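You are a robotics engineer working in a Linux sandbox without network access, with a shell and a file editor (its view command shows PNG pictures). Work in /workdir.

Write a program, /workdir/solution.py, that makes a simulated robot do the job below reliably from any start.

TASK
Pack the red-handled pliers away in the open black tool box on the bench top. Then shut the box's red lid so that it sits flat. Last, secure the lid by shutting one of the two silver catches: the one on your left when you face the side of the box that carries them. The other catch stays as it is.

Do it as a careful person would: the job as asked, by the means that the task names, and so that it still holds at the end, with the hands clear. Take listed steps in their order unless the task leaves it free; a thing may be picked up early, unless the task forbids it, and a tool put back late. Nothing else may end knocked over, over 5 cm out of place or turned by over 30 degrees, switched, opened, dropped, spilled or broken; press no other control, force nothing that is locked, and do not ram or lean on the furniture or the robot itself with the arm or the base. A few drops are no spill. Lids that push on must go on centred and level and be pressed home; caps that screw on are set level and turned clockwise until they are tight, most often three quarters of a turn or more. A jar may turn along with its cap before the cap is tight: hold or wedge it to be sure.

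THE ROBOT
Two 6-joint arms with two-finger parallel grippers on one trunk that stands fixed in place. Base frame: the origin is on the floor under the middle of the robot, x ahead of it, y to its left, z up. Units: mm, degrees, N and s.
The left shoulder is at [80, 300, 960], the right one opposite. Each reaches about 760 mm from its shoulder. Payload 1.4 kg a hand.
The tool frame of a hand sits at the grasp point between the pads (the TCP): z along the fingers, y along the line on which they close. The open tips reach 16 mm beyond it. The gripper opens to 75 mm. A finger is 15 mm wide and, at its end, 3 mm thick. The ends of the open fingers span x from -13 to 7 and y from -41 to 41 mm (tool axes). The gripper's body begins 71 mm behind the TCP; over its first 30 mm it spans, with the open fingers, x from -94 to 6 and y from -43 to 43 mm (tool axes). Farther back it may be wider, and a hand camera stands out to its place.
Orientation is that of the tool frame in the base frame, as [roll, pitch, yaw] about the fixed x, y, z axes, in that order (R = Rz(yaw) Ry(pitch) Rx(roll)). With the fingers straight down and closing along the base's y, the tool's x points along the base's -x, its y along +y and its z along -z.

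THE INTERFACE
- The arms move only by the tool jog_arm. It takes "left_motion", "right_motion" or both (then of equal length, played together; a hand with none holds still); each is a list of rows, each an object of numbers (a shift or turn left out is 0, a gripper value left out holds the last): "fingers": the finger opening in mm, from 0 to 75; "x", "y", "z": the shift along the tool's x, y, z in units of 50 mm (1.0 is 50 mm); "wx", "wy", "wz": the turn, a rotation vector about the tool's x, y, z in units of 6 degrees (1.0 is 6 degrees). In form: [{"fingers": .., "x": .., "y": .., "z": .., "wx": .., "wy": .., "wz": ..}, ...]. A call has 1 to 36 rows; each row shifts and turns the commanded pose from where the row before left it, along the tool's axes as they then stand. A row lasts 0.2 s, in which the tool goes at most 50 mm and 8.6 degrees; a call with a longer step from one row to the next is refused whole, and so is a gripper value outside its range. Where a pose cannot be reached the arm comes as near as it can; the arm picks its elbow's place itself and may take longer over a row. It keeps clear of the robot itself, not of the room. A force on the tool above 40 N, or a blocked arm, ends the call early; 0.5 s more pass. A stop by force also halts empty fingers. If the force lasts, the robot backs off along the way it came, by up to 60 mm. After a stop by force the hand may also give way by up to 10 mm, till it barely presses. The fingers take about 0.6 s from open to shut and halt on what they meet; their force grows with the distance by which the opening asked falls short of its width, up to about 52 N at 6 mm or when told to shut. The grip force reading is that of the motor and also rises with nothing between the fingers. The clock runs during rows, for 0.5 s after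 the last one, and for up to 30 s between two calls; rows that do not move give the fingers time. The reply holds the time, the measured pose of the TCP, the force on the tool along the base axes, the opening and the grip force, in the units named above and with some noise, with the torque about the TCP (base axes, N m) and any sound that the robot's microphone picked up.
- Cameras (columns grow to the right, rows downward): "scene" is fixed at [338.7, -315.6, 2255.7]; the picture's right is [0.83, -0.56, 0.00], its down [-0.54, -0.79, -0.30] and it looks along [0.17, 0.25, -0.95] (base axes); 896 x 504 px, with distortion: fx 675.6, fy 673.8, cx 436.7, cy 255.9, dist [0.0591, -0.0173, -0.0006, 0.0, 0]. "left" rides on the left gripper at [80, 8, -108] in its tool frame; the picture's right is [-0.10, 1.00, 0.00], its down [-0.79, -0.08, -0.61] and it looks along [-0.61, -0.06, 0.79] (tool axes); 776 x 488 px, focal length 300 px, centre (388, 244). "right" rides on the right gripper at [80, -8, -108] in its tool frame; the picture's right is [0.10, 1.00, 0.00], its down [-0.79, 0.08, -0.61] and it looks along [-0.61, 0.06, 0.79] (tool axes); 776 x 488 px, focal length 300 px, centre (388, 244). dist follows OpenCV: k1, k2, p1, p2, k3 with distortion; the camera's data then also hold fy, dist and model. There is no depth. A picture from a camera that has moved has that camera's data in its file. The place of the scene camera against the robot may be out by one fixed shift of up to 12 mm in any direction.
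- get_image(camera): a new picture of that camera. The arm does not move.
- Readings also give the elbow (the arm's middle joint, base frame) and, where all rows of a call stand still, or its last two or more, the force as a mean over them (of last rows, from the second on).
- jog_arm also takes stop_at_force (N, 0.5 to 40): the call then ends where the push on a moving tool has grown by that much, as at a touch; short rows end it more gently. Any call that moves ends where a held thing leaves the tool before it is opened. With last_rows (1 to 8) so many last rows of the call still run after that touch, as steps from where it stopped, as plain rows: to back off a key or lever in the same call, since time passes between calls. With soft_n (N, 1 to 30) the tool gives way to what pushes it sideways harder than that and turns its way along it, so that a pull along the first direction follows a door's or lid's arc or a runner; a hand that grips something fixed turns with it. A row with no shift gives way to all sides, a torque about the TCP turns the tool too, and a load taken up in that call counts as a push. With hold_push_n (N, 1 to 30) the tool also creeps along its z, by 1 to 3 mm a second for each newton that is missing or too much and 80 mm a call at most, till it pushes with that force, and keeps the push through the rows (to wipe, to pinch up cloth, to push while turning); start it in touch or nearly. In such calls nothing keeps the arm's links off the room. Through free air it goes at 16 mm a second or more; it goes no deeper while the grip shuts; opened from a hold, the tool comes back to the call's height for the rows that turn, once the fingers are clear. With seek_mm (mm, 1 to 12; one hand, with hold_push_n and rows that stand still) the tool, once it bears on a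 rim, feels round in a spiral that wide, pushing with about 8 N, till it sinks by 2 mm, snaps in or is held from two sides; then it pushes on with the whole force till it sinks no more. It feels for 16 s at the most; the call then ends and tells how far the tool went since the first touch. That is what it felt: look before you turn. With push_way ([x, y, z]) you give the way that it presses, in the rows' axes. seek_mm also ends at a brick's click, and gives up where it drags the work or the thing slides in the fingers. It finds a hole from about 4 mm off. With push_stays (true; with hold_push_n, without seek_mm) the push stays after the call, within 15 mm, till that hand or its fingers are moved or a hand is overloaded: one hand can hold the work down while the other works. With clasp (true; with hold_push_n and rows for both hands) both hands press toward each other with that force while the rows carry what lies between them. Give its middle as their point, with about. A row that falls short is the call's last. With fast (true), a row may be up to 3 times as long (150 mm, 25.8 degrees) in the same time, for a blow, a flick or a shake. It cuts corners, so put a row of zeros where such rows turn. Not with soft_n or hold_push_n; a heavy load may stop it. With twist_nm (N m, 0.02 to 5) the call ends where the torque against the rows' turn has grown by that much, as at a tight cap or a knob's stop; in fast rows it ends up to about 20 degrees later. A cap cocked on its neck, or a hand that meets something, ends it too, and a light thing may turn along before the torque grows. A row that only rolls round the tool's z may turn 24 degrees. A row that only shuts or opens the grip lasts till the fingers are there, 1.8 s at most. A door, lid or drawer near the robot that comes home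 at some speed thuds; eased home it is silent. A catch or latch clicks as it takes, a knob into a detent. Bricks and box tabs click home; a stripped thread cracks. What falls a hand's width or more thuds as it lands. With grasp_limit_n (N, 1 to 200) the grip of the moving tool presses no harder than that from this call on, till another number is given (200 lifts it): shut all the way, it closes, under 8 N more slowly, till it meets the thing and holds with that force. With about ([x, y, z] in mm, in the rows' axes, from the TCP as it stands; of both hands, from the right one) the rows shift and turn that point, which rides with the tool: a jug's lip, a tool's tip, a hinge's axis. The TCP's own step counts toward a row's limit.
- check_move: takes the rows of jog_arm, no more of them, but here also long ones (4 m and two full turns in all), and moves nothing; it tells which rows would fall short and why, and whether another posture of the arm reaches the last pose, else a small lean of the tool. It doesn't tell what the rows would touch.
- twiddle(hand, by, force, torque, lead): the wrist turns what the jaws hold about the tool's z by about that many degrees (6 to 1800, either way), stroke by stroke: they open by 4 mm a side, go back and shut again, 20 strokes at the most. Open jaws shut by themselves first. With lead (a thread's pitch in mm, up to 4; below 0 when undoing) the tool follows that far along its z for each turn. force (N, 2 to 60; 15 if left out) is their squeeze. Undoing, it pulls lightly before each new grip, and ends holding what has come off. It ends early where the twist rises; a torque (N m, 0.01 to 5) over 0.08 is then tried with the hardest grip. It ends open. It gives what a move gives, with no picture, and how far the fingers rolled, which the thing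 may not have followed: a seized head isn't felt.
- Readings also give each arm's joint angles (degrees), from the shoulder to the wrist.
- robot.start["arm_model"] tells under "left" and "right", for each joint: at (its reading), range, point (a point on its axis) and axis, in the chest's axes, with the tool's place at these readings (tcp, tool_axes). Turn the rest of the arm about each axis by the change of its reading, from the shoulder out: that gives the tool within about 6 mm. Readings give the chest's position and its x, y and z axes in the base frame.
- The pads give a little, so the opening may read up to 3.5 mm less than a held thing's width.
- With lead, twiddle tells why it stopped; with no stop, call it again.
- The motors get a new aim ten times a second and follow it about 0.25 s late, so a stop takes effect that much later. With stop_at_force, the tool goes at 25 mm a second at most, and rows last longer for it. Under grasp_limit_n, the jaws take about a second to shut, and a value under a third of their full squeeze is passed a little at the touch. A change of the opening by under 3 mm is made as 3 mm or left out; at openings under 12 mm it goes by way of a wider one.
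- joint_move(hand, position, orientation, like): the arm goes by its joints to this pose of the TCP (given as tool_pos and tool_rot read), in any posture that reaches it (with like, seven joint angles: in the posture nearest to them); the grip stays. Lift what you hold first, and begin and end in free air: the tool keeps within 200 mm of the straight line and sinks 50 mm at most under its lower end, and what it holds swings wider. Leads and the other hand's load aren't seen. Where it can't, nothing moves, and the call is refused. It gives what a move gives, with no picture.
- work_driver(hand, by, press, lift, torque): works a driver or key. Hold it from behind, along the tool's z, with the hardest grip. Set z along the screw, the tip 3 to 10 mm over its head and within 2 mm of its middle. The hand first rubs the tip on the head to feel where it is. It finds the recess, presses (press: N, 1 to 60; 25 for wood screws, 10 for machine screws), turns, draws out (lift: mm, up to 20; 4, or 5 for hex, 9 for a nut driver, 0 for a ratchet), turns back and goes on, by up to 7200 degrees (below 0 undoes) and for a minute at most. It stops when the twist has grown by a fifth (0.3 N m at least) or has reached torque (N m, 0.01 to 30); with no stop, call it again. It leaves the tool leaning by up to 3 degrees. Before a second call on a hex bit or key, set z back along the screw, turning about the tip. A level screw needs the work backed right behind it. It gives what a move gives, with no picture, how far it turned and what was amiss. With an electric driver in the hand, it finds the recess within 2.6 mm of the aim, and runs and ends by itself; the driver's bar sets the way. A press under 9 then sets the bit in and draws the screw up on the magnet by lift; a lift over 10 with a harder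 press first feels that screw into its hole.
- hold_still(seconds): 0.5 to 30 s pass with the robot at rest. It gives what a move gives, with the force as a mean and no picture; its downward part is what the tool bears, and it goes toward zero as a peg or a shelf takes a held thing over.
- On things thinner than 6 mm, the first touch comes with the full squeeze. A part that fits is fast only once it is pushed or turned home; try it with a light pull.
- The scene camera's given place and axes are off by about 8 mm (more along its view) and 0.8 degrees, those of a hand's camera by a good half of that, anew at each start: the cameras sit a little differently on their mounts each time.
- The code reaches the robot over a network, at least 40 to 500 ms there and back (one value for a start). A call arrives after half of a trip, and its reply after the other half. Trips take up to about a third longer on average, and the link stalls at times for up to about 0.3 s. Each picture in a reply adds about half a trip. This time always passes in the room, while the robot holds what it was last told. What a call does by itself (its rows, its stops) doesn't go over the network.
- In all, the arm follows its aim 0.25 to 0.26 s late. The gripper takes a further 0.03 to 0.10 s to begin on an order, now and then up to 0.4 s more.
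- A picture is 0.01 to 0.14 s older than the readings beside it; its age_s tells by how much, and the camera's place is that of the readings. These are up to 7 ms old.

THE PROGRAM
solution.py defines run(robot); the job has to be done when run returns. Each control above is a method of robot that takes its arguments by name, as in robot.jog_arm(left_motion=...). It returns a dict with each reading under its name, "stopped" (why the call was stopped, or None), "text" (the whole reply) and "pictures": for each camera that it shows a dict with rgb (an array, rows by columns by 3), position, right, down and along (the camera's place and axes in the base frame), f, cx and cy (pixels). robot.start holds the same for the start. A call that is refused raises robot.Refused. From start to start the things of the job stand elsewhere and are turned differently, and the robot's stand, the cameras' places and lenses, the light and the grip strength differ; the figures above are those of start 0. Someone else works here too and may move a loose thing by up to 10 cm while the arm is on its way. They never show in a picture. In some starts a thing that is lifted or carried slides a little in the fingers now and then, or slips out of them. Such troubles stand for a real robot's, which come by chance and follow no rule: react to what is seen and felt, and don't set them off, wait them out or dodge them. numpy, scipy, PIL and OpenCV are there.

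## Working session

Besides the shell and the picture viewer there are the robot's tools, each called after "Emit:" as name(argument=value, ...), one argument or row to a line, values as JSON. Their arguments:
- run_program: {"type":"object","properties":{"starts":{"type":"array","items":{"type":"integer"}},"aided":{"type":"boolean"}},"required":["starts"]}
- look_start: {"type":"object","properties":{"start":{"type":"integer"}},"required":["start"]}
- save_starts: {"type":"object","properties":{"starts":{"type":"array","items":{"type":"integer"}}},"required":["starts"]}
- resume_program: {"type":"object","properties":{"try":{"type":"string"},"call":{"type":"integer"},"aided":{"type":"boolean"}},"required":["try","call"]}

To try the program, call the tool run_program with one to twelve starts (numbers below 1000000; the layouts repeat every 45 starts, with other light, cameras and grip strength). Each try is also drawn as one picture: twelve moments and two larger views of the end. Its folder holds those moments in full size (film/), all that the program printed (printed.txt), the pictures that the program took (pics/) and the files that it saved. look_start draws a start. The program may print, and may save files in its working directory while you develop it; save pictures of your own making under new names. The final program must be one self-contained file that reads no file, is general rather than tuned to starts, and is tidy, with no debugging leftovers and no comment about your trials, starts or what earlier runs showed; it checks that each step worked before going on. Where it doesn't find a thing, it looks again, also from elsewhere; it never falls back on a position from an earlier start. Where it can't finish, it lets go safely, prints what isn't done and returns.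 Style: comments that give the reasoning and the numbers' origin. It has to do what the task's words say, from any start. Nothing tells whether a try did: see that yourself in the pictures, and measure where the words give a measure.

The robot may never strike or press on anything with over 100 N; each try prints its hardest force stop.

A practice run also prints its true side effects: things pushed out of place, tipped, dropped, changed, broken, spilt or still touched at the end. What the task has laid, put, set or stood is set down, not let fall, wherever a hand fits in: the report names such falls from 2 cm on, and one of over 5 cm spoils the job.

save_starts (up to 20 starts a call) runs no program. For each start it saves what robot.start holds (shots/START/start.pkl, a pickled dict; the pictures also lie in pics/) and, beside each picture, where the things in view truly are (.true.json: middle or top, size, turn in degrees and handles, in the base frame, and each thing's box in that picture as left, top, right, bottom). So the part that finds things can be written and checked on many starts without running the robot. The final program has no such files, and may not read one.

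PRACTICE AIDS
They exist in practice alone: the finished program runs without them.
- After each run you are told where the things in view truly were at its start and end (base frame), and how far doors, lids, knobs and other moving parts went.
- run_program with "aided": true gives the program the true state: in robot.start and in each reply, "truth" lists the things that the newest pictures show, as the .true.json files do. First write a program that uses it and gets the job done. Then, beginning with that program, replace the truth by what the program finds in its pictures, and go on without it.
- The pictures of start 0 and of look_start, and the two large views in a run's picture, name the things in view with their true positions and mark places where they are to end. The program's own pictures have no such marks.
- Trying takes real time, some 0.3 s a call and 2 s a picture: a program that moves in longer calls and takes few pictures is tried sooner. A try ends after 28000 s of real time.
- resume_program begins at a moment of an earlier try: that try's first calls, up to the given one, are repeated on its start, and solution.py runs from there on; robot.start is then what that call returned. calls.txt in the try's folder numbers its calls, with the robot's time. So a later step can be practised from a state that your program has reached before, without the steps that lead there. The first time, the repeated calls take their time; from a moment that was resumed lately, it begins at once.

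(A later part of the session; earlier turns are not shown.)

```bash
cd /workdir && cat src/6_pliers.py
```

```text
# ---------------------------------------------------------------- picking up the pliers

PAD = shift(-2, 0, 9)       # where the pads meet the pliers while the fingertips stand on the bench
BEARING = np.array([0, 0, -2.5])    # N; it takes the soft arm some 20 mm farther down, if nothing is there
HANDLES, JAWS = -32.0, 49.0         # where the pliers' sides run parallel, as near to their centre of mass as may be
ENOUGH_ROOM = 12.0          # twice the error with which a hand is placed
# A grasp is (x, heading, tilt, lean): the fingers close across the pliers at x, and slant along them by tilt.
# Between these places the pliers taper and slip out. A sideways lean gains reach, but lifts one fingertip.
GRASPS = np.array([(x, heading, tilt, lean) for x, most in ((HANDLES - 14, 4), (HANDLES + 6, 4), (JAWS, 10))
                   for heading in (0, 180) for tilt in (0, 12, 24, 32, 38, 43) for lean in (0, -most, most)], float)


def grasp(x, heading, tilt, lean=0.0):
    """The tool in the pliers' frame."""
    return shift(x) @ turn('x', lean) @ turn('z', heading) @ turn('y', -tilt) @ DOWN @ inverse(PAD)


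def grasp_opening(x, spread):
    return np.minimum(pliers_width(x, spread) + 26, OPEN)


def hover(tool):
    """The fingertips some 25 mm above anything flat, and a little drawn back, which saves reach."""
    return shift(z=26) @ tool @ shift(z=-16)


def touch_down(arms, hand, tool):
    """From just above, until the fingertips or their load bear lightly on what is under them."""
    arms.line(hand, tool, 8)
    arms.follow(hand, [arms.angles(hand)], 8, BEARING - PLIERS_WEIGHT * arms.holds(hand))


def rate_grasps(arms, pliers, spread, cost):
    """The room that each of GRASPS leaves, and its merit. One with a high cost is only a last resort."""
    x, _, tilt, lean = GRASPS.T
    tool, spread = pliers[..., None, :, :] @ grasp(*GRASPS.T), np.asarray(spread)[..., None]
    arm, opening, blocks = arms.arm('right'), grasp_opening(x, spread), room_blocks(arms.box) + arms.box_blocks()
    rooms = [2.5 * (opening - pliers_width(x, spread)) - 25]
    for pose in (tool, hover(tool)):
        q, room = arm.reach(pose)
        balls = arm.balls(q, OPEN)
        rooms += [room, clearance(balls, blocks), 8 + clearance(balls, bench_block(14), BEYOND_FINGERS)]
    tips = least(*[arms.free_room((tool @ shift(0, side * (opening / 2 + 2), 9))[..., :3, 3]) for side in (-1, 1)])
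    room = least(*rooms, 3 + np.maximum(tips, 0), np.maximum(30 - 3 * cost, 4))
    return room, np.minimum(room, 24) - 0.5 * cost - 0.08 * np.abs(tilt - 38) - 0.4 * np.abs(lean)


def still_there(arms):
    """A last close look. It refines the pliers' place; False if someone has moved them."""
    before = pliers_balls(arms.pliers, arms.spread)[0]
    found = arms.find_pliers(arms.look('right'))
    return found and length(pliers_balls(arms.pliers, arms.spread)[0] - before).max() < 22


def pick_up(arms, plan):
    arms.grip('right', grasp_opening(plan[0], arms.spread))
    arms.travel('right', hover(arms.pliers @ grasp(*plan)))
    if not still_there(arms):
        return False
    tool = arms.pliers @ grasp(*plan)
    arms.place('right', hover(tool), 2.5)
    touch_down(arms, 'right', tool)
    if abs(arms.grip('right', 0) - pliers_width(plan[0])) < 6:
        arms.load['right'], arms.spread = inverse(grasp(*plan[:3])), 0.0
    else:
        arms.grip('right', grasp_opening(plan[0], arms.spread))
    arms.line('right', hover(tool))
    return arms.holds('right')


# ---------------------------------------------------------------- drawing the pliers within reach
# Far off, the hand can only close crosswise to the arm. Pliers that lie otherwise, or are hemmed in,
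# are first swung round with the shut fingertips. A push from outside also shuts their handles.

# A swing is (the side pushed on, x, mm); a posture is (veer from the arm's bearing, tilt, roll).
SWINGS = np.array(list(itertools.product((-1, 1), (-66, -46, -22, 8, 36, 60), (20, 40, 65, 95))), float)
POSTURES = np.array([(veer, tilt, roll) for veer in (0, -25, 18, 35) for tilt in (0, 25, 40, 48, 53, 57)
                     for roll in (0, -45, 45, -65, 65, -90, 90)], float)


def swung(pliers, swing, share):
    """The pliers after this share of a push square on their side. A thing that slides on a table turns about the
    point r^2 / d beyond its centre of mass, where d is the push's lever and r its support's radius."""
    side, x, distance = np.moveaxis(swing, -1, 0)
    centre = PLIERS_CENTRE - 52 ** 2 / (x - PLIERS_CENTRE)
    return pliers @ shift(centre) @ turn('z', -side * np.degrees(share * distance / (x - centre))) @ shift(-centre)


def hook(pliers, spread, swing, posture, share):
    """The tool at this share of a swing; at 0 it is still clear of the pliers."""
    (side, x, _), (veer, tilt, roll) = np.moveaxis(swing, -1, 0), np.moveaxis(posture, -1, 0)
    start, now = pliers @ shift(x), swung(pliers, swing, share)
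    heading = Arm('right').bearing(start[..., :3, 3]) + veer
    # Fingers that slant across the pliers meet them before their tips do.
    fingers = pointing(np.zeros(3), heading, tilt)[..., :3, 2]
    slant = np.maximum(side * (fingers * now[..., :3, 1]).sum(-1) / -fingers[..., 2], 0)
    aside = pliers_width(x) / 2 + 4 + 10 * slant if share else pliers_width(x, spread) / 2 + 13 + 6 * slant
    tip = now @ shift(x, side * aside, TIP_RADIUS - PLIERS_HEIGHT)
    return pointing(tip[..., :3, 3], heading, tilt, roll) @ inverse(TIP)


def plan_swing(arms, cost, merit_now):
    """The swing that leaves the best grasp and shoves the pliers against nothing. None if none helps."""
    arm, blocks, rooms = arms.arm('right'), room_blocks(arms.box) + arms.box_blocks(), []
    tools = [hook(arms.pliers, arms.spread, SWINGS[:, None], POSTURES, share) for share in (0, 0.5, 1)]
    for tool in tools + [hover(tools[0])]:
        q, room = arm.reach(tool)
        balls = arm.balls(q, 0)
        rooms += [room, clearance(balls, blocks), 8 + clearance(balls, bench_block(16), BEYOND_FINGERS)]
    room = least(*rooms)
    landing = arms.free_room((tools[0] @ TIP)[..., :3, 3])
    ease = 4 * np.minimum(room - 16, 0) + 3 * np.minimum(landing - 12, 0) - np.abs(POSTURES) @ (0.03, 0.05, 0.01)

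    poses = np.stack([swung(arms.pliers, SWINGS, share) for share in np.linspace(0, 1, 7)])
    centres, radii = pliers_balls(poses)
    intrusion = np.maximum(0, -least((arms.free_room(centres) - radii - 3).min(-1), poses[..., 0, 3] - BENCH_EDGE - 45,
                                     clearance((centres, radii), solid_box(arms.box)) - 12))
    merit = rate_grasps(arms, poses[-1], arms.spread * (SWINGS[:, 1] > 0), cost)[1].max(-1)
    gain = merit - 6 * np.sqrt(np.maximum(ENOUGH_ROOM - merit, 0)) - 0.8 * np.minimum(merit, 0)
    value = (gain - 3 * (intrusion.max(0) - intrusion[0]) - 0.04 * SWINGS[:, 2])[:, None] + ease
    value[(room < 4) | (merit < merit_now + 3)[:, None]] = -np.inf
    swing, posture = np.unravel_index(value.argmax(), value.shape)
    return (SWINGS[swing], POSTURES[posture]) if np.isfinite(value.max()) else None


def nudge(arms, plan):
    def tool(share):
        return hook(arms.pliers, arms.spread, *plan, share)

    arms.grip('right', 0)
    arms.travel('right', hover(tool(0)))
    arms.settle('right', hover(tool(0)), 3)
    touch_down(arms, 'right', tool(0))
    level = shift(z=(arms.tool('right') - tool(0))[2, 3].clip(-6, 6))
    stroke = np.stack([level @ tool(share) for share in np.linspace(0.1, 1, 10)])
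    drag = 1.8 * unit((stroke[-1] - stroke[0])[:3, 3])      # N; the friction would keep the soft arm 15 mm behind
    arms.follow('right', arms.arm('right').joints(stroke), 8, drag + BEARING)
    arms.follow('right', [arms.angles('right')], 8)
    arms.line('right', hover(arms.tool('right')))
    after = swung(arms.pliers, plan[0], 1)
    yaw = np.degrees(np.arctan2(after[1, 0], after[0, 0]))
    arms.belief = arms.belief.reset(PLIERS, (*after[:2, 3], yaw), (15, 15, 10))


# ---------------------------------------------------------------- laying the pliers down

def box_floor(arms):
    return arms.box @ shift(z=BOX_FLOOR)


def laying_room(arms, reach, balls, spot):
    """The room of an arm whose fingers alone may come down to the level of a spot."""
    return least(reach + 2, clearance(balls, room_blocks(arms.box) + arms.box_blocks()),
                 12 + clearance(balls, bench_block(spot[2, 3] - BENCH), BEYOND_FINGERS))


def plan_lay(arms, hand, load, spot):
    """Joint angles at which this hand has the pliers lying near a spot, and the room that they leave."""
    arm, level = arms.arm(hand), spot[2, 3]
    opening = grasp_opening(inverse(load)[0, 3], 0) - 8

    def lowered(plan):
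        x, y, veer, tilt, roll = np.moveaxis(plan, -1, 0)
        place = (spot @ shift(x, y))[..., :3, 3]
        tool = pointing(place, arm.bearing(place) + veer, tilt, roll)
        tips = carry(tool, [(0, side * (opening / 2 - 7), 11) for side in (-1, 1)]), TIP_RADIUS
        lowest = least(*[(centres[..., 2] - radii).min(-1) for centres, radii in (pliers_balls(tool @ load), tips)])
        return shift(z=level - lowest) @ tool

    def rate(plan):
        tool = lowered(plan)
        q, reach = arm.reach(tool)
        room = np.minimum(laying_room(arms, reach, arm.balls(q, opening, load), spot), 24)
        # One end may touch first. Their middle then has this far to sink; 20 mm would count as a fall.
        sink = (tool @ load @ shift(PLIERS_CENTRE))[..., 2, 3] - level - PLIERS_HEIGHT
        return room - 0.2 * sink - 2 * np.maximum(sink - 16, 0)

    plan, room = maximise(rate, (-70, -50, -35, 30, -60), (30, 50, 35, 62, 60), 250, 12)
    return arm.joints(lowered(plan)), room


def turned(load, angle):
    """The pliers' pose in the tool's frame, after they have swung between the pads by this angle."""
    return PAD @ turn('y', angle) @ inverse(PAD) @ load


def see_swing(arms, hand):
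    """Whether the pliers have swung round in the fingers, and if so their new pose there, from that hand's own camera.

    It sees them end-on as long as they sit as they were taken, but broadside when they hang."""
    view, load = arms.picture(hand, [hand]), arms.load[hand]
    camera = arms.camera(hand, arms.belief.x)

    def match(angle):
        def place(d):       # the pads leave them free to turn and to slide lengthwise, and little else
            slid = turned(load, angle + 9 * d[..., 0]) @ shift(14 * d[..., 1], 1.5 * d[..., 2], 3 * d[..., 3])
            return inverse(camera) @ PAD @ turn('x', 4 * d[..., 4]) @ turn('z', 4 * d[..., 5]) @ inverse(PAD) @ slid

        return Match(view, pliers_outline, place, lambda d, points: points, 6, 3, [])

    best = max((match(side * angle) for angle in range(20, 121, 20) for side in (-1, 1)), key=lambda m: m.quality)
    if best.quality < 4 + 2 * match(0).quality:
        return False
    arms.load[hand] = camera @ best.place(best.d)
    return True


def plan_landing(arms, hand, spot):
    """A path of joint angles from the pliers' first touch until they lie near a spot, and the room that it leaves.

    Pliers that hang are stood on their low end, and the hand then goes round that end till they lie flat."""
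    arm, load = arms.arm(hand), arms.load[hand]
    bottom, room = plan_lay(arms, hand, load, spot)
    plans, shares = [(bottom[None], room)], np.linspace(1, 0.15, 6)
    end = shift(80 * np.sign(PLIERS_CENTRE - inverse(load)[0, 3]))
    x, _, z = (load @ end - load)[:3, 3]
    slant = np.degrees(np.arctan2(z, -x)) % 360     # 45 with that end ahead of the hand, 220 with it under the camera
    for swing in (slant - 45, slant - 220) if 55 < slant < 200 and room < ENOUGH_ROOM else ():
        flat = turned(load, -swing)
        bottom, room = plan_lay(arms, hand, flat, spot)
        last, loads = arm.tool(bottom) @ flat, turned(flat, swing * shares)
        rest = np.r_[(last @ end)[:2, 3], spot[2, 3] + PLIERS_HEIGHT]

        def arc(plan):          # the hand may pitch meanwhile, and the end may skid out by so many mm
            tools = arm.tool(bottom) @ turn('y', plan[..., :1] * shares)
            place = rest - (plan[..., 1:] * shares)[..., None] * unit((last @ end - last)[:3, 3])
            return shift(*np.moveaxis(place - (tools @ loads @ end)[..., :3, 3], -1, 0)) @ tools

        def rate(plan):
            q, reach = arm.reach(arc(plan))
            rooms = laying_room(arms, reach, arm.balls(q, arms.opening(hand), loads), spot)
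            steep = np.sign(swing) * (swing + plan[:, 0])
            return least(rooms.min(-1), room, 16, 2 * steep, 2 * (88 - steep)) - steep * (0.12 + 0.0005 * plan[:, 1])

        plan, merit = maximise(rate, (-50, 0), (50, 80), 60)
        plans.append((np.vstack([arm.joints(arc(plan)), bottom]), merit))
    return max(plans, key=lambda plan: plan[1])


def plan_descent(arms, hand, bottom):
    """A path of joint angles from high above the box's rim down toward the angles bottom."""
    blocks, t = room_blocks(arms.box) + arms.box_blocks(), np.linspace(1, 0.06, 11)[:, None]
    wanted = np.minimum(clearance(arms.balls(hand, bottom), blocks) - 2 + 25 * t[:, 0], 28)

    def score(top):
        q = bottom + t * (top[:, None] - bottom)
        balls = arms.balls(hand, q)
        rising = clearance(balls, bench_block(BOX_FLOOR)) + 5 - 110 * t[:, 0]
        on_the_way = least(clearance(balls, blocks) - wanted, rising, arms.over_bench(hand, q) - 25).min(-1)
        above = least(clearance(arms.balls(hand, top), solid_box(arms.box)) - 30,
                      joint_room(top) - 25, 2 * (top[:, 2] - 32))
        step = difference(arms.arm(hand).tool(bottom), arms.arm(hand).tool(top))
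        effort = 0.03 * length(step[:, :3]) + 0.15 * length(step[:, 3:])
        return least(on_the_way, above, 0) + 0.2 * np.minimum(arms.over_box(hand, top) - 10, 0) - effort

    top, _ = maximise(score, bottom - (15, 60, 15, 60, 25, 25), bottom + (15, 0, 50, 30, 25, 25), 150, 12)
    return bottom + t * (top - bottom)


def lay_down(arms, hand, spot):
    """Set the pliers down near a spot, unless a look shows that this has to be planned anew.

    False if the hand was held up on its way down and does not see why."""
    landing = plan_landing(arms, hand, spot)[0]
    descent = plan_descent(arms, hand, landing[0])
    box, tools = arms.box, arms.arm(hand).tool(np.vstack([descent, landing]))
    arms.travel(hand, tools[0], 25)
    if not arms.holds(hand) or see_swing(arms, hand) or not arms.box_stayed(hand):
        return True
    tools = arms.box @ inverse(box) @ tools
    path, opening = arms.arm(hand).joints(tools), min(arms.opening(hand) + 18, OPEN)
    arms.place(hand, tools[0], 4)
    for stage in np.array_split(np.arange(1, len(path) - 1), len(path) // 2 - 1):
        if stage[0] == len(descent):        # hanging pliers now stand on one end, and have to turn between the pads
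            arms.grip(hand, 0, 15)
        arms.follow(hand, path[stage], 12)
        if not arms.holds(hand) or arms.distance(hand, tools[stage[-1]]) > 45:      # something bears it with 5 N
            break
    if arms.holds(hand) and arms.distance(hand, tools[-1]) < 70:
        touch_down(arms, hand, tools[-1])
        # In a slack grip the pliers turn and sink till they lie flat, however they have slid on the way.
        arms.grip(hand, 0, 2)
        arms.line(hand, tools[-1], 8, BEARING / 2 - PLIERS_WEIGHT)
        if arms.distance(hand, tools[-1]) < 25:
            arms.load[hand] = None
            arms.grip(hand, opening)
    if arms.holds(hand):
        arms.grip(hand, 0)
    reached = min(length(path - arms.angles(hand)).argmin(), len(path) - 2)
    arms.follow(hand, path[reached::-1], 12)
    return not arms.holds(hand) or see_swing(arms, hand)


def put_back(arms, hand):
    """To start over or to give up: onto the bench in front of the catches, which both arms reach."""
    for _ in range(4):
        lay_down(arms, hand, shift(620, arms.box[1, 3] - 270, BENCH))
        if not arms.holds(hand):
            return
    raise Trouble('the hand does not get down far enough to let go')


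# ---------------------------------------------------------------- from hand to hand
# The pliers lie within the right arm's reach only, but often only the left arm reaches the box's floor.

def plan_handover(arms, load):
    """For pliers that sit so in the right hand: the room that a hand-over leaves, there and in the box;
    the right tool's pose; the face of the pliers that the left hand comes from, and its grasp."""
    left, right, held = arms.arm('left'), arms.arm('right'), inverse(load)
    blocks, plans = bench_block(20) + room_blocks(arms.box) + arms.box_blocks() + solid_box(arms.box), []
    for face in (0, 180):       # the hands meet in a V on the same face, or side by side on opposite faces
        taking = grasp(JAWS if held[0, 3] < 0 else HANDLES, face + 180 * (held[0, 0] < 2 * held[0, 2]), 40) @ shift(z=4)

        def score(q):
            giver = right.tool(q)
            taker, rooms = giver @ load @ turn('x', face) @ taking, [(giver @ load)[:, 0, 3] - BENCH_EDGE - 25]
            for giver_back, taker_back in ((0, 70), (0, 0), (60, 0)):
                right_q, right_room = right.reach(giver @ shift(z=-giver_back))
                left_q, left_room = left.reach(taker @ shift(z=-taker_back))
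                balls = right.balls(right_q, OPEN, load if taker_back else None), left.balls(left_q, OPEN)
                rooms += [gap(*balls), least(right_room, left_room, *[clearance(arm, blocks) for arm in balls]) - 10]
            return least(*rooms, 30) - 0.02 * (giver[:, 2, 3] - 1050)

        q, room = maximise(score, (-60, -10, 30, -80, 10, -110), (10, 80, 140, 80, 170, 110), 120, 12)
        in_box = plan_lay(arms, 'left', inverse(taking), box_floor(arms))[1]
        plans.append((min(room - 4, in_box), right.tool(q), face, taking))
    return max(plans, key=lambda plan: plan[0] - plan[2] / 90)


def see_load(arms):
    """The left camera measures how the pliers sit in the right hand, since they may have slid."""
    view, q, load = arms.picture('left', ['left']), arms.read_angles('right'), arms.load['right']
    tries = [arms.match_pliers(view, arms.belief, lambda x: tool_pose('right', q, x) @ load, slack, 0.0)
             for slack in ((3, 4), (8, 8), (14, 14))]
    match, belief = first_of_the_best(tries)
    if match.found < 40 or match.share < 0.5:       # the fingers hide part of them
        return False
    arms.belief = belief
    arms.load['right'] = inverse(arms.tool('right')) @ view.pose_for(belief.x) @ match.place(match.d)
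    return True


def hand_over(arms, giver, face, taking):
    """Pass the pliers to the left hand, which first has a look square at that face of them."""
    def pliers():
        return arms.tool('right') @ arms.load['right'] @ turn('x', face)

    arms.grip('left', OPEN)
    arms.travel('right', giver, 25)
    for eye in ((taking[0, 3], 0, 220), (0, 0, 260), (taking[0, 3], 0, 200)):
        if arms.holds('right'):
            arms.face('left', *carry(pliers(), [(0, 0, 0), eye]))
        if not arms.holds('right') or see_swing(arms, 'right'):
            arms.park('left')
            return
        if not see_load(arms):
            continue
        if arms.arm('left').reach(pliers() @ taking)[1] < -5:
            break
        arms.travel('left', pliers() @ taking @ shift(z=-70))
        if not arms.holds('right'):
            return
        tool = pliers() @ taking
        arms.place('left', tool @ shift(z=-35), 3)
        arms.line('left', tool, 8)
        if abs(arms.grip('left', 0) - pliers_width(taking[0, 3])) < 6:
            arms.load = {'left': inverse(taking), 'right': None}
            for hand in SIDE:       # the weight passes from one soft arm to the other
                arms.follow(hand, [arms.angles(hand)], 8)
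            arms.grip('right', OPEN)
            arms.line('right', arms.tool('right') @ shift(z=-60))
            arms.park('right')
            return
        arms.grip('left', OPEN)
        arms.line('left', tool @ shift(z=-70))
    arms.park('left')
    put_back(arms, 'right')     # they sit badly in that hand, so it takes them afresh


# ---------------------------------------------------------------- packing the pliers

def see_on_bench(arms):
    """Find the pliers with the right camera: where they were, where the scene camera has them, or anywhere in reach."""
    def look_at(place):
        eye = (shift(*place) @ turn('z', Arm('right').bearing(place)) @ shift(-130, 0, 240))[:3, 3]
        return arms.find_pliers(arms.view_from('right', place, eye))

    arms.park('left')
    if arms.pliers_known and look_at(arms.pliers[:3, 3]):
        return True
    if arms.find_pliers(arms.survey()) and look_at(arms.pliers[:3, 3]):
        return True
    return any(look_at(np.array([660, y, BENCH])) and look_at(arms.pliers[:3, 3]) for y in (-500, -300, -100))


def see_in_box(arms, hand):
    for eye in ((-200, -20, 360), (-120, -60, 400)):
        if arms.find_pliers(arms.view_from(hand, *carry(arms.box, [(-20, 0, 0), eye])), inside=True):
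            return True
    return arms.find_pliers(arms.survey(), inside=True)


def rate_lays(arms):
    """How much room each of GRASPS would cost in the box, whichever hand then lays the pliers there."""
    rooms, plenty = np.zeros(len(GRASPS)), ENOUGH_ROOM + 4
    for x, heading in np.unique(GRASPS[:, :2], axis=0):
        by_left = plan_handover(arms, inverse(grasp(x, heading, 38)))[0]
        for tilt in np.unique(GRASPS[:, 2]):
            load = inverse(grasp(x, heading, tilt))
            by_right = by_left if by_left > plenty else plan_lay(arms, 'right', load, box_floor(arms))[1]
            rooms[(GRASPS[:, :3] == (x, heading, tilt)).all(1)] = min(max(by_left, by_right), plenty)
    return rooms.max() - rooms


def take_pliers(arms):
    """Get the pliers into the right hand. False if they are nowhere on the bench."""
    cost, failures = rate_lays(arms), np.zeros(len(GRASPS))
    for _ in range(12):
        if not see_on_bench(arms):
            return False
        room, merit = rate_grasps(arms, arms.pliers, arms.spread, cost + 2.5 * failures)
        swing = plan_swing(arms, cost, merit.max()) if room.max() < ENOUGH_ROOM else None
        if swing:
            nudge(arms, swing)
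            failures[:] = 0
        elif room.max() < 3:
            raise Trouble('the pliers lie where the hand cannot get at them')
        elif pick_up(arms, GRASPS[merit.argmax()]):
            return True
        else:
            failures += (GRASPS[:, :2] == GRASPS[merit.argmax(), :2]).all(1)
    raise Trouble('the hand gets no hold on the pliers')


def pack_pliers(arms):
    for _ in range(12):
        if not any(map(arms.holds, SIDE)) and not take_pliers(arms):
            if see_in_box(arms, 'right'):       # they may have slipped out right over it
                return
            raise Trouble('the pliers were not found')
        hand = next(filter(arms.holds, SIDE))
        room, left_room = plan_landing(arms, hand, box_floor(arms))[1], -np.inf
        if hand == 'right' and room < ENOUGH_ROOM:
            left_room, *handover = plan_handover(arms, arms.load[hand])
        if left_room > max(room + 2, 0):
            hand_over(arms, *handover)
        elif room < 0 or not lay_down(arms, hand, box_floor(arms)):
            put_back(arms, hand)
        elif not arms.holds(hand) and see_in_box(arms, hand):
            arms.park('right')
            return
    raise Trouble('the pliers did not get into the box')
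```

```bash
cd /workdir && cat src/1_geom.py src/3_rig.py
```

```text
"""Pack the red-handled pliers in the tool box, shut its lid and shut its left catch.

1. The scene camera finds the box roughly. Each hand's camera then views it from several sides,
   which tells how far that soft arm truly is from where its motors read it.
2. The right hand picks up the pliers, after swinging them round if it cannot close across them as they lie.
   It lays them on the box's floor, or passes them to the left hand where only that one reaches.
3. The left hand takes the lid by its near end and leads it down.
4. The left hand braces the box from behind while the right fingertips raise the catch and press it home.

Each step checks its result by sight, by the grip's width or by the catch's click, and is taken up again if it failed.
"""
import contextlib
import itertools

import cv2
import numpy as np
from scipy import ndimage
from scipy.spatial.transform import Rotation


class Trouble(Exception):
    """A step cannot be finished; the text says what is wrong."""


# ---------------------------------------------------------------- geometry
# Poses are 4 x 4 matrices in mm, angles are degrees. All of these helpers take
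# stacks of values, so that a planner can judge thousands of poses at once.

def shift(x=0.0, y=0.0, z=0.0):
    xyz = np.stack(np.broadcast_arrays(x, y, z), -1)
    pose = np.tile(np.eye(4), xyz.shape[:-1] + (1, 1))
    pose[..., :3, 3] = xyz
    return pose


def turn(axis, degrees):
    angle = np.radians(degrees)
    j, k = {'x': (1, 2), 'y': (2, 0), 'z': (0, 1)}[axis]
    pose = np.tile(np.eye(4), np.shape(angle) + (1, 1))
    pose[..., j, j] = pose[..., k, k] = np.cos(angle)
    pose[..., k, j], pose[..., j, k] = np.sin(angle), -np.sin(angle)
    return pose


def displacement(d):
    """The pose for six numbers: a shift and a rotation vector."""
    d = np.asarray(d, float)
    pose = shift(d[..., 0], d[..., 1], d[..., 2])
    rotation = Rotation.from_rotvec(d[..., 3:].reshape(-1, 3), degrees=True)
    pose[..., :3, :3] = rotation.as_matrix().reshape(d.shape[:-1] + (3, 3))
    return pose


def difference(a, b):
    """The displacement that leads from pose a to pose b, in a's axes."""
    step = inverse(a) @ b
    return np.concatenate([step[..., :3, 3], Rotation.from_matrix(step[..., :3, :3]).as_rotvec(degrees=True)], -1)


def inverse(pose):
    return np.linalg.inv(pose)


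def carry(pose, points):
    """Points (n x 3) of a frame, as seen from outside that frame."""
    return np.asarray(points) @ np.swapaxes(pose[..., :3, :3], -1, -2) + pose[..., None, :3, 3]


def length(v):
    return np.linalg.norm(v, axis=-1)


def unit(v):
    return v / (length(v)[..., None] + 1e-9)


def least(*values):
    return np.min(np.broadcast_arrays(*values), axis=0)


def slopes(function, x, step=0.05):
    """Numerical derivatives of a function, one for each entry of x, in the last axis."""
    base = function(x)
    return np.stack([(function(x + e) - base) / step for e in np.eye(len(x)) * step], -1)


def maximise(score, low, high, count=250, rounds=10):
    """Search a box of parameters: sample it, then resample ever closer round the best."""
    rng = np.random.default_rng(0)
    low, high = np.array(low, float), np.array(high, float)
    x = np.vstack([(low + high) / 2, rng.uniform(low, high, (count * 5, len(low)))])
    value = np.concatenate([score(part) for part in np.array_split(x, 5)])
    for i in range(rounds):
        best = np.argsort(-value)[:16]
        spread = 0.12 * 0.7 ** i * (high - low) * rng.normal(size=(count, len(low)))
        new = np.clip(x[rng.choice(best, count)] + spread, low, high)
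        x, value = np.vstack([x[best], new]), np.concatenate([value[best], score(new)])
    return x[value.argmax()], value.max()


# ---------------------------------------------------------------- the arms
# Link lengths and joint ranges are those of robot.start["arm_model"], without
# its idle third entry. The left arm is the mirror image of the right one.

SIDE = {'left': 1, 'right': -1}
OTHER = {'left': 'right', 'right': 'left'}
JOINT_LOW = np.array([-148, -88, 2, -88, 2, -118.0])
JOINT_HIGH = np.array([173, 118, 175, 88, 178, 118.0])
UPPER_ARM, FOREARM, FOREARM_ANGLE = 264.0, np.hypot(245, 60), np.degrees(np.arctan2(60, 245))
WRIST_TO_TCP = shift(44, 0, 166.3)
STIFFNESS = np.array([80, 80, 80, 10, 10, 10.0])    # N m/rad, from the joints' give under a known push
OPEN = 75.0
DOWN = turn('y', 180)                               # fingers down, camera toward the robot
TIP, TIP_RADIUS = shift(z=11), 5.0                  # the shut fingers' end, taken as a ball
WRIST_BALLS = np.array([(-58, 0, 0, 34), (-80, 0, 0, 34), (0, 0, -74, 42), (-40, 0, -45, 28)], float)
FOREARM_BALLS = np.array([(-x, 0, 0, 36) for x in (50, 100, 150, 200, 250)], float)
# Which of an arm's balls count, where part of the hand is meant to touch something.
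BEYOND_TIPS, BEYOND_FINGERS = np.r_[6:15, 21:56], np.r_[30:56]


def joint_room(q):
    """A degree counts as 3 mm; 3 degrees are kept for the joints' unknown offsets."""
    return 3 * (np.minimum(q - JOINT_LOW, JOINT_HIGH - q).min(-1) - 3)


class Arm:
    """The motion and the bulk of one arm, whose shoulder stands so many mm off its nominal place."""

    def __init__(self, hand, off=(0, 0, 0)):
        self.side = SIDE[hand]
        self.shoulder = shift(*np.add((60, 300 * self.side, 960), off))

    def links(self, q):
        """The frames of the forearm's end, the wrist and the tool for joint angles q."""
        q, s = np.moveaxis(np.asarray(q, float), -1, 0), -self.side
        forearm = (self.shoulder @ turn('z', s * q[0]) @ shift(x=20) @ turn('y', q[1])
                   @ shift(z=UPPER_ARM) @ turn('y', q[2] - 90) @ shift(245, 0, 60))
        wrist = forearm @ turn('y', q[3] + 90) @ shift(z=74)
        return forearm, wrist, wrist @ turn('x', s * (q[4] - 90)) @ turn('z', s * q[5]) @ WRIST_TO_TCP

    def tool(self, q):
        return self.links(q)[2]

    def reach(self, tool):
        """Joint angles for a tool pose, and the room left to the arm's limits (about mm; below 0: none)."""
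        s = -self.side
        wrist = inverse(self.shoulder) @ tool @ inverse(WRIST_TO_TCP)
        heading = np.degrees(np.arctan2(wrist[..., 1, 3], wrist[..., 0, 3]))
        wrist = turn('z', -heading) @ wrist
        pitch = np.arctan2(wrist[..., 0, 2], wrist[..., 2, 2])
        rest = turn('y', -np.degrees(pitch)) @ wrist
        ahead, up = wrist[..., 0, 3] - 20 - 74 * np.sin(pitch), wrist[..., 2, 3] - 74 * np.cos(pitch)
        span = np.hypot(ahead, up)
        bend = np.arccos(np.clip((span ** 2 - UPPER_ARM ** 2 - FOREARM ** 2) / (2 * UPPER_ARM * FOREARM), -1, 1))
        q2 = np.degrees(np.arctan2(ahead, up) - np.arctan2(FOREARM * np.sin(bend), UPPER_ARM + FOREARM * np.cos(bend)))
        q3 = np.degrees(bend) + FOREARM_ANGLE
        q4 = (np.degrees(pitch) - q2 - q3 + 180) % 360 - 180
        q5 = 90 + s * np.degrees(np.arctan2(-rest[..., 1, 2], rest[..., 2, 2]))
        q6 = s * np.degrees(np.arctan2(-rest[..., 0, 1], rest[..., 0, 0]))
        q = np.stack([s * heading, q2, q3, q4, q5, q6], -1)
        # In the last 2.5 mm of stretch (11 degrees of bend) the elbow's friction alone reads as a force of 40 N.
        return q, least(4 * (UPPER_ARM + FOREARM - 2.5 - span), joint_room(q))

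    def joints(self, tool):
        return self.reach(tool)[0]

    def bearing(self, place):
        """The heading from the shoulder to a place."""
        return np.degrees(np.arctan2(place[..., 1] - self.shoulder[1, 3], place[..., 0] - self.shoulder[0, 3]))

    def give(self, q, force):
        """How far beyond q the soft joints must be aimed for the TCP to push with this force."""
        here, there = self.tool(q)[..., None, :3, 3], self.tool(q[..., None, :] + 0.05 * np.eye(6))[..., :3, 3]
        return np.degrees((there - here) @ force / (1000 * np.radians(0.05)) / STIFFNESS)

    def parts(self, q, opening):
        """The arm as convex groups of balls, (centres, radii) for each, from its data sheet and its side views."""
        sections = [(13, -6, 4, 4), (0, -10, 4, 6), (-15, -22, 3, 9),
                    (-30, -40, 1, 13), (-45, -60, -2, 18), (-60, -76, -6, 24)]
        fingers = [[(x, side * (opening + thick) / 2, z, thick / 2)
                    for z, back, front, thick in sections for x in np.linspace(back, front, 2 if z > -20 else 3)]
                   for side in (-1, 1)]
        rail = [(x, y, -80, 14) for x in (-80, -44, -8) for y in (-36, 0, 36)]
        motors = [(-44, 0, z, 32) for z in (-112, -145, -178)] + [(-82, 0, -100, 16)]
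        camera = [(86, 8 * self.side, -116, 18)] + [(x, 6 * self.side, -115, 7) for x in (10, 35, 58)]
        forearm, wrist, tool = self.links(q)
        groups = [(tool, np.array(part, float)) for part in fingers + [rail, motors, camera]]
        groups += [(wrist, WRIST_BALLS), (forearm, FOREARM_BALLS)]
        return [(carry(frame, part[:, :3]), part[:, 3]) for frame, part in groups]

    def balls(self, q, opening, load=None):
        """All balls of the arm, and after them those of the pliers if it holds them in the pose load."""
        centres, radii = zip(*self.parts(q, opening), *([] if load is None else [pliers_balls(self.tool(q) @ load)]))
        return np.concatenate(centres, -2), np.concatenate(radii)

    def blocks(self, q):
        """The arm as an obstacle to the other one."""
        forearm, wrist, tool = self.links(q)
        return [(tool, (-30, -45, -30), (8, 45, 16)), (tool, (-94, -62, -100), (8, 62, -30)),
                (tool, (-76, -32, -210), (-12, 32, -100)), (tool, (0, -26, -134), (104, 26, -98)),
                (wrist, (-114, -40, -116), (42, 40, 34)), (forearm, (-290, -40, -60), (40, 40, 40))]


# ---------------------------------------------------------------- the things
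# Sizes were measured in calibrated pictures. The box's frame has its origin on the
# bench under its middle, x along the box away from the robot and y toward the hinge.

BENCH, BENCH_EDGE = 860.0, 530.0                    # its top, and the farthest that its front edge lies
BOX_FLOOR, RIM, LID_TOP = 3.0, 123.0, 178.0
HINGE, LID_OPEN = (106.0, RIM), 105.0
# The catches are on the -y side. Facing that side one looks along +y, with -x on one's left.
LEFT_CATCH, RIGHT_CATCH, CATCH_OPEN = -112.0, 112.0, 90.0


def lid_frame(angle):
    """Carries points of the shut lid to where they are at this opening angle."""
    return shift(0, *HINGE) @ turn('x', -angle) @ inverse(shift(0, *HINGE))


def catch_frame(x, angle):
    """Origin on the pivot; the plate runs 70 mm along z, with its outer face at y = -15."""
    return shift(x, -108, 91) @ turn('x', angle)


# The pliers' frame has x toward the head, y across the handles, and its origin at their middle.
PLIERS_HEIGHT = 8.0                                 # of that origin, when they lie flat
PIVOT, PLIERS_CENTRE = 46.0, 10.0                   # the x of the rivet, and of their centre of mass
PLIERS_WEIGHT = np.array([0, 0, 2.0])               # N, going by the arm's sag
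PLIERS_BALLS = np.array([(x, side * y, 0, 7) for side in (-1, 1) for x, y in
                         ((-80, 20), (-58, 21), (-36, 20), (-14, 19), (8, 15), (34, 6), (56, 5), (79, 1))], float)


def spread_out(points, spread):
    """Where points of the shut pliers are when the handles stand open by this angle."""
    x, y = points[:, 0] - PIVOT, points[:, 1]
    angle = np.radians(np.asarray(spread)[..., None] / 2) * np.sign(x * y)
    cos, sin = np.cos(angle), np.sin(angle)
    return np.stack(np.broadcast_arrays(PIVOT + x * cos - y * sin, x * sin + y * cos, points[:, 2]), -1)


def pliers_balls(pose, spread=0.0):
    return carry(pose, spread_out(PLIERS_BALLS[:, :3], spread)), PLIERS_BALLS[:, 3]


def pliers_width(x, spread=0.0):
    shut = np.interp(x, [-86, -40, -10, 12, 32, 70, 86], [53, 54, 50, 44, 24, 24, 13])
    return shut + np.abs(x - PIVOT) * np.radians(spread)


# ---------------------------------------------------------------- clearance
# An obstacle is a block: (frame, low corner, high corner).

def block_distance(points, frame, low, high):
    low, high = np.array(low, np.float32), np.array(high, np.float32)
    local = carry(inverse(frame).astype(np.float32), points)
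    x, y, z = (np.abs(local[..., i] - (low[i] + high[i]) / 2) - (high[i] - low[i]) / 2 for i in range(3))
    outside = np.sqrt(np.maximum(x, 0) ** 2 + np.maximum(y, 0) ** 2 + np.maximum(z, 0) ** 2)
    return outside + np.minimum(np.maximum(np.maximum(x, y), z), 0)


def clearance(balls, blocks, which=slice(None)):
    centres, radii = balls[0][..., which, :].astype(np.float32), balls[1][which]
    return least(*[(block_distance(centres, *block) - radii).min(-1) for block in blocks])


def gap(balls, others):
    a, b = balls[0].astype(np.float32), others[0].astype(np.float32)
    square = (a * a).sum(-1)[..., None] + (b * b).sum(-1)[..., None, :] - 2 * a @ np.swapaxes(b, -1, -2)
    return (np.sqrt(np.maximum(square, 0)) - (balls[1][:, None] + others[1]).astype(np.float32)).min((-1, -2))


def bench_block(layer=0):
    return [(np.eye(4), (470, -1200, 700), (1300, 1200, BENCH + layer))]


def room_blocks(box):
    """The robot's trunk and mast, and room kept free for what else stands on the bench."""
    base = np.eye(4)
    return [(base, (-150, -450, 0), (150, 450, 890)), (base, (-150, -60, 0), (40, 60, 2000)),
            (base, (870, -1200, BENCH), (1300, 1200, 1120)), (base, (380, 590, BENCH), (900, 1200, 1010)),
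            (base, (470, -1200, BENCH), (900, -680, 1120)), (box, (-260, 104, 0), (400, 600, 62))]


def body_blocks(box):
    return [(box, (-200, -104, 0), (-196, 104, RIM)), (box, (196, -104, 0), (200, 104, RIM)),
            (box, (-200, -104, 0), (200, -100, RIM)), (box, (-200, 100, 0), (200, 104, RIM))]


def solid_box(box):
    return [(box, (-200, -104, 0), (200, 104, RIM))]


def lid_block(box, angle):
    return [(box @ lid_frame(angle), (-200, -104, RIM), (200, 104, LID_TOP))]


def lid_fittings(box, angle):
    """The carry bar, and the keepers and lip on the lid's free edge."""
    frame = box @ lid_frame(angle)
    return [(frame, (-76, -8, LID_TOP), (76, 8, 220)), (frame, (-132, -120, RIM), (132, -104, RIM + 16))]


def catch_block(box, x, angle=CATCH_OPEN):
    return [(box @ catch_frame(x, angle), (-18, -15, 0), (18, 1, 70))]


# ---------------------------------------------------------------- what the robot knows
# The fingertips lie up to 30 mm from where the motors read them, and the cameras are not quite where
# they are said to be. One Kalman filter therefore estimates, from every picture, the places of the
# things together with the errors of the arms (joint offsets, a shifted shoulder) and of the cameras.

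BOX, PLIERS, SCENE = slice(0, 3), slice(3, 6), slice(6, 12)
OFFSETS = {'left': slice(12, 18), 'right': slice(27, 33)}
SHOULDER = {'left': slice(18, 21), 'right': slice(33, 36)}
MOUNT = {'left': slice(21, 27), 'right': slice(36, 42)}
OFFSET_SPREAD = np.array([0.6, 0.5, 0.4, 2.2, 2.0, 2.2])    # adds up to the stated 2 to 6 degrees at the hand
SHOULDER_SPREAD = np.array([9, 4, 2])                       # measured with the hand cameras
MOUNT_SPREAD = np.array([4.5, 4.5, 7, 0.45, 0.45, 0.45])    # a good half of the scene camera's stated errors
SCENE_SPREAD = np.array([10, 10, 14, 0.7, 0.7, 0.7])
FRICTION = np.array([0.15, 0.42, 0.38, 0.42, 0.3, 0.27])    # a little under the degrees by which each joint trails


def lying(place, height):
    """The pose of a thing that lies at place = (x, y, yaw)."""
    place = np.asarray(place, float)
    return shift(place[..., 0], place[..., 1], height) @ turn('z', place[..., 2])


def box_pose(x):
    return lying(x[BOX], BENCH)


def tool_pose(hand, read_angles, x):
    return Arm(hand, x[SHOULDER[hand]]).tool(read_angles + x[OFFSETS[hand]])


class Belief:
    def __init__(self, x, covariance):
        self.x, self.covariance = x, covariance

    def reset(self, part, value, spread):
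        """A belief in which this part is known only so roughly, as after a thing was moved."""
        x, covariance = self.x.copy(), self.covariance.copy()
        x[part] = value
        covariance[part, :] = covariance[:, part] = 0
        covariance[part, part] = np.diag(np.square(spread))
        return Belief(x, covariance)

    def loosen(self, part, spread):
        """A belief in which this part may have drifted by so much."""
        covariance = self.covariance.copy()
        covariance[part, part] += np.diag(np.square(spread))
        return Belief(self.x, covariance)

    def observe(self, view, outline, relative, slack, width, screens=(), bend=lambda d, points: points):
        """Match an outline whose pose in the camera's frame is relative(x), give or take slack (mm, degrees).

        A seventh parameter is left to bend it. Returns the match and the belief that follows from it."""
        expected = relative(self.x)
        slope = slopes(lambda x: difference(expected, relative(x)), self.x)
        root = np.linalg.cholesky(slope @ self.covariance @ slope.T + np.diag(np.repeat(slack, 3) ** 2))
        match = Match(view, outline, lambda d: expected @ displacement(d[..., :6] @ root.T), bend, 7, width, screens)
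        gain = self.covariance @ slope.T @ np.linalg.inv(root).T
        learnt = np.eye(6) - np.linalg.inv(np.eye(7) + match.information)[:6, :6]
        return match, Belief(self.x + gain @ match.d[:6], self.covariance - gain @ learnt @ gain.T)


class Rig:
    """The robot, moved and read in true coordinates as far as the belief knows them."""

    def __init__(self, robot):
        self.robot, self.reading, self.clicked = robot, robot.start, False
        arm = np.r_[OFFSET_SPREAD, SHOULDER_SPREAD, MOUNT_SPREAD]
        self.belief = Belief(np.zeros(42), np.diag(np.r_[np.ones(6), SCENE_SPREAD, arm, arm] ** 2))
        self.mount = {hand: inverse(self.read_pose(hand)) @ given_pose(robot.start['pictures'][hand]) for hand in SIDE}
        self.command = {hand: self.read_angles(hand) for hand in SIDE}
        self.lag = {hand: np.zeros(6) for hand in SIDE}
        self.bias = {hand: np.zeros(6) for hand in SIDE}
        self.astray = {hand: False for hand in SIDE}
        self.load = {hand: None for hand in SIDE}   # the pliers' pose in the tool's frame, while it holds them

    def read_pose(self, hand):
        pose = shift(*self.reading[hand + '_tool_pos'])
        pose[:3, :3] = Rotation.from_euler('xyz', self.reading[hand + '_tool_rot'], degrees=True).as_matrix()
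        return pose

    def read_angles(self, hand):
        """From the tool's pose, which is read more finely than the joints are."""
        return Arm(hand).joints(self.read_pose(hand))

    def arm(self, hand):
        return Arm(hand, self.belief.x[SHOULDER[hand]])

    def angles(self, hand):
        return self.read_angles(hand) + self.belief.x[OFFSETS[hand]]

    def tool(self, hand):
        return self.arm(hand).tool(self.angles(hand))

    def camera(self, hand, x):
        """The hand camera's pose in the tool's frame, for the filter's state x."""
        return self.mount[hand] @ displacement(x[MOUNT[hand]])

    def distance(self, hand, tool):
        return length((self.tool(hand) - tool)[:3, 3])

    def opening(self, hand):
        return self.reading[hand + '_width']

    def holds(self, hand):
        return self.load[hand] is not None

    def picture(self, camera, hands=SIDE):
        """A new view with these hands' arms masked, and the camera's pose as a function of the filter's state."""
        view = View(self.robot.get_image(camera=camera)['pictures'][camera])
        if camera == 'scene':
            def pose(x):
                return view.given @ displacement(x[SCENE])
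        else:
            q = Arm(camera).joints(view.given @ inverse(self.mount[camera]))

            def pose(x):
                return tool_pose(camera, q, x) @ self.camera(camera, x)
        view.pose, view.pose_for = pose(self.belief.x), pose
        for hand in hands:
            parts = self.arm(hand).parts(self.angles(hand), self.opening(hand))
            for centres, radii in parts[:4] if hand == camera else parts:
                view.hide_balls(centres, radii, 6)
        if camera in SIDE:      # the fingers' square roots, which loom large so near the lens
            width = self.opening(camera) / 2 + 27
            view.hide(carry(self.tool(camera), corners((-40, -width, -72), (6, width, -62))), 6)
        return view

    def learn_mount(self, hand, views):
        """The fingers stand still in their camera's pictures, and stay dark where all else is bright at times."""
        view = View(self.robot.start['pictures'][hand])
        view.maps = np.min([view.maps] + [v.maps for v in views], 0)
        match, belief = self.belief.observe(view, fingers_outline(self.opening(hand)),
                                            lambda x: inverse(self.camera(hand, x)), (0.4, 0.1), 2)
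        if match.share > 0.8:
            self.belief = belief
        return match.share > 0.8

    def jog(self, motions, **options):
        """Play rows, given for each hand that moves; False if the robot stopped short."""
        return self.note(self.robot.jog_arm(**{hand + '_motion': rows for hand, rows in motions.items()}, **options))

    def note(self, reading):
        self.reading = reading
        self.clicked = self.clicked or 'click' in reading['text'].partition('heard:')[2]
        short = [hand for hand in SIDE if hand + ' hand out of reach' in reading['text']]
        for hand in SIDE:
            if self.opening(hand) < 9:      # the pliers are nowhere thinner than 13 mm, so they have slipped out
                self.load[hand] = None
            if reading['stopped'] or hand in short:
                self.lose_aim(hand)         # a stop leaves both aims where the tools have got to
        return not reading['stopped'] and not short

    def lose_aim(self, hand):
        self.command[hand], self.lag[hand], self.bias[hand] = self.read_angles(hand), np.zeros(6), np.zeros(6)
        self.astray[hand] = True

    def fix_aim(self, hand):
        """Rows are steps from the aim, which a stop leaves unknown by the joints' sag. A joint move sets it anew."""
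        self.lose_aim(hand)
        command = self.command[hand] + Arm(hand).give(self.angles(hand), PLIERS_WEIGHT * self.holds(hand))
        pose = Arm(hand).tool(command)
        turned = Rotation.from_matrix(pose[:3, :3]).as_euler('xyz', degrees=True)
        with contextlib.suppress(self.robot.Refused):       # as at the very end of the arm's reach
            if self.note(self.robot.joint_move(hand=hand, position=pose[:3, 3].tolist(), orientation=turned.tolist(),
                                               like=list(self.reading[hand + '_joint angles']))):
                self.command[hand], self.astray[hand] = command, False

    def grip(self, hand, opening, force=200):
        # A row that does nothing but open the fingers under load turns the aim; one with the slightest shift does not.
        rows = [{'fingers': float(opening), 'z': 0.001}] + [{}] * 5 if opening else [{'fingers': 0.0}, {}, {}]
        self.jog({hand: rows}, grasp_limit_n=force)
        return self.opening(hand)

    def aim(self, hand, commands, pace=30):
        """Lead the motors through these joint angles at so many mm a row; False if the robot stopped short."""
        commands = np.vstack([self.command[hand], np.clip(commands, JOINT_LOW, JOINT_HIGH)])
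        fine = resample(commands, np.linspace(0, 1, 20 * len(commands)))
        poses = Arm(hand).tool(fine)
        steps = difference(poses[:-1], poses[1:])
        cost = np.maximum(length(steps[:, :3]) / pace, length(steps[:, 3:]) / min(7, pace / 3))     # in rows
        cost = np.r_[0, np.cumsum(cost + 1e-9)]
        count = int(cost[-1]) + 2
        marks = np.r_[0, np.linspace(0.4 / count, 1 - 0.4 / count, count), 1] * cost[-1]    # short first and last rows
        rows = rows_through(hand, resample(fine, np.interp(marks, cost, np.linspace(0, 1, len(fine))))) + [{}]
        drift = np.sqrt(cost[-1] * pace / 500)      # the errors change a little with the posture
        self.belief = self.belief.loosen(OFFSETS[hand], 0.1 * drift * OFFSET_SPREAD).loosen(SHOULDER[hand], [drift] * 3)
        for first in range(0, len(rows), 36):
            if not self.jog({hand: rows[first:first + 36]}):
                return False
        self.command[hand] = commands[-1]
        return True

    def squeeze(self, forces):
        """Hands that already touch something push harder by these forces, and ease off again.

        It is all one call, so that the pushes rise and fall together and none outlasts it."""
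        shares = np.r_[np.linspace(0, 1, 7), 1, np.linspace(1, 0, 7)][:, None]
        bends = {hand: Arm(hand).give(self.angles(hand), force) for hand, force in forces.items()}
        return self.jog({hand: rows_through(hand, self.command[hand] + shares * bend) for hand, bend in bends.items()})

    def follow(self, hand, path, pace=30, push=(0, 0, 0)):
        """Go through these true joint angles, leading each joint by its friction; push is a force (N) at each."""
        commands, last = [], self.angles(hand)
        for q, force in zip(path, np.broadcast_to(push + PLIERS_WEIGHT * self.holds(hand), (len(path), 3))):
            self.lag[hand] = np.clip(self.lag[hand] + 3 * (q - last), -FRICTION, FRICTION)
            lead = self.bias[hand] + self.lag[hand] + Arm(hand).give(q, force)
            commands.append(q - self.belief.x[OFFSETS[hand]] + lead)
            last = q
        return self.aim(hand, commands, pace)

    def settle(self, hand, tool, tolerance=2.0):
        """In free air, work off what the soft joints are short of the place they were last sent to."""
        for _ in range(4):
            miss = tool[:3, 3] - self.tool(hand)[:3, 3]
            if not tolerance < length(miss) < 20:       # more than that is no sag, but a stop
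                break
            # The elbow sticks and then jumps by a degree, so the other joints do most of it.
            slope = slopes(lambda q: Arm(hand).tool(q)[:3, 3], self.angles(hand))
            shares = slope.T * np.array([1, 1, 0.4, 3, 3, 0])[:, None]
            step = 0.9 * shares @ np.linalg.solve(slope @ shares + np.eye(3), miss)
            lag = np.clip(self.lag[hand] + 3 * step, -FRICTION, FRICTION)
            command = self.command[hand] + step + lag - self.lag[hand]
            self.bias[hand], self.lag[hand] = self.bias[hand] + step, lag
            self.aim(hand, [command], 8)

    def line(self, hand, tool, pace=10, push=(0, 0, 0)):
        """Straight to a pose."""
        here = self.tool(hand)
        poses = here @ displacement(np.linspace(0, 1, 9)[1:, None] * difference(here, tool))
        return self.follow(hand, self.arm(hand).joints(poses), pace, push)

    def place(self, hand, tool, tolerance=2.0):
        """Straight to a pose in free air, and exactly."""
        for _ in range(2):
            self.line(hand, tool)
            self.settle(hand, tool, tolerance)
            if self.distance(hand, tool) < 20:
                return
            self.fix_aim(hand)
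        raise Trouble('the %s hand does not get to its place' % hand)


def resample(points, shares):
    return np.stack([np.interp(shares, np.linspace(0, 1, len(points)), column) for column in points.T], -1)


def rows_through(hand, commands):
    poses = Arm(hand).tool(commands)
    steps = difference(poses[:-1], poses[1:]) / (50, 50, 50, 6, 6, 6)
    return [dict(zip(('x', 'y', 'z', 'wx', 'wy', 'wz'), step.tolist())) for step in steps]
```

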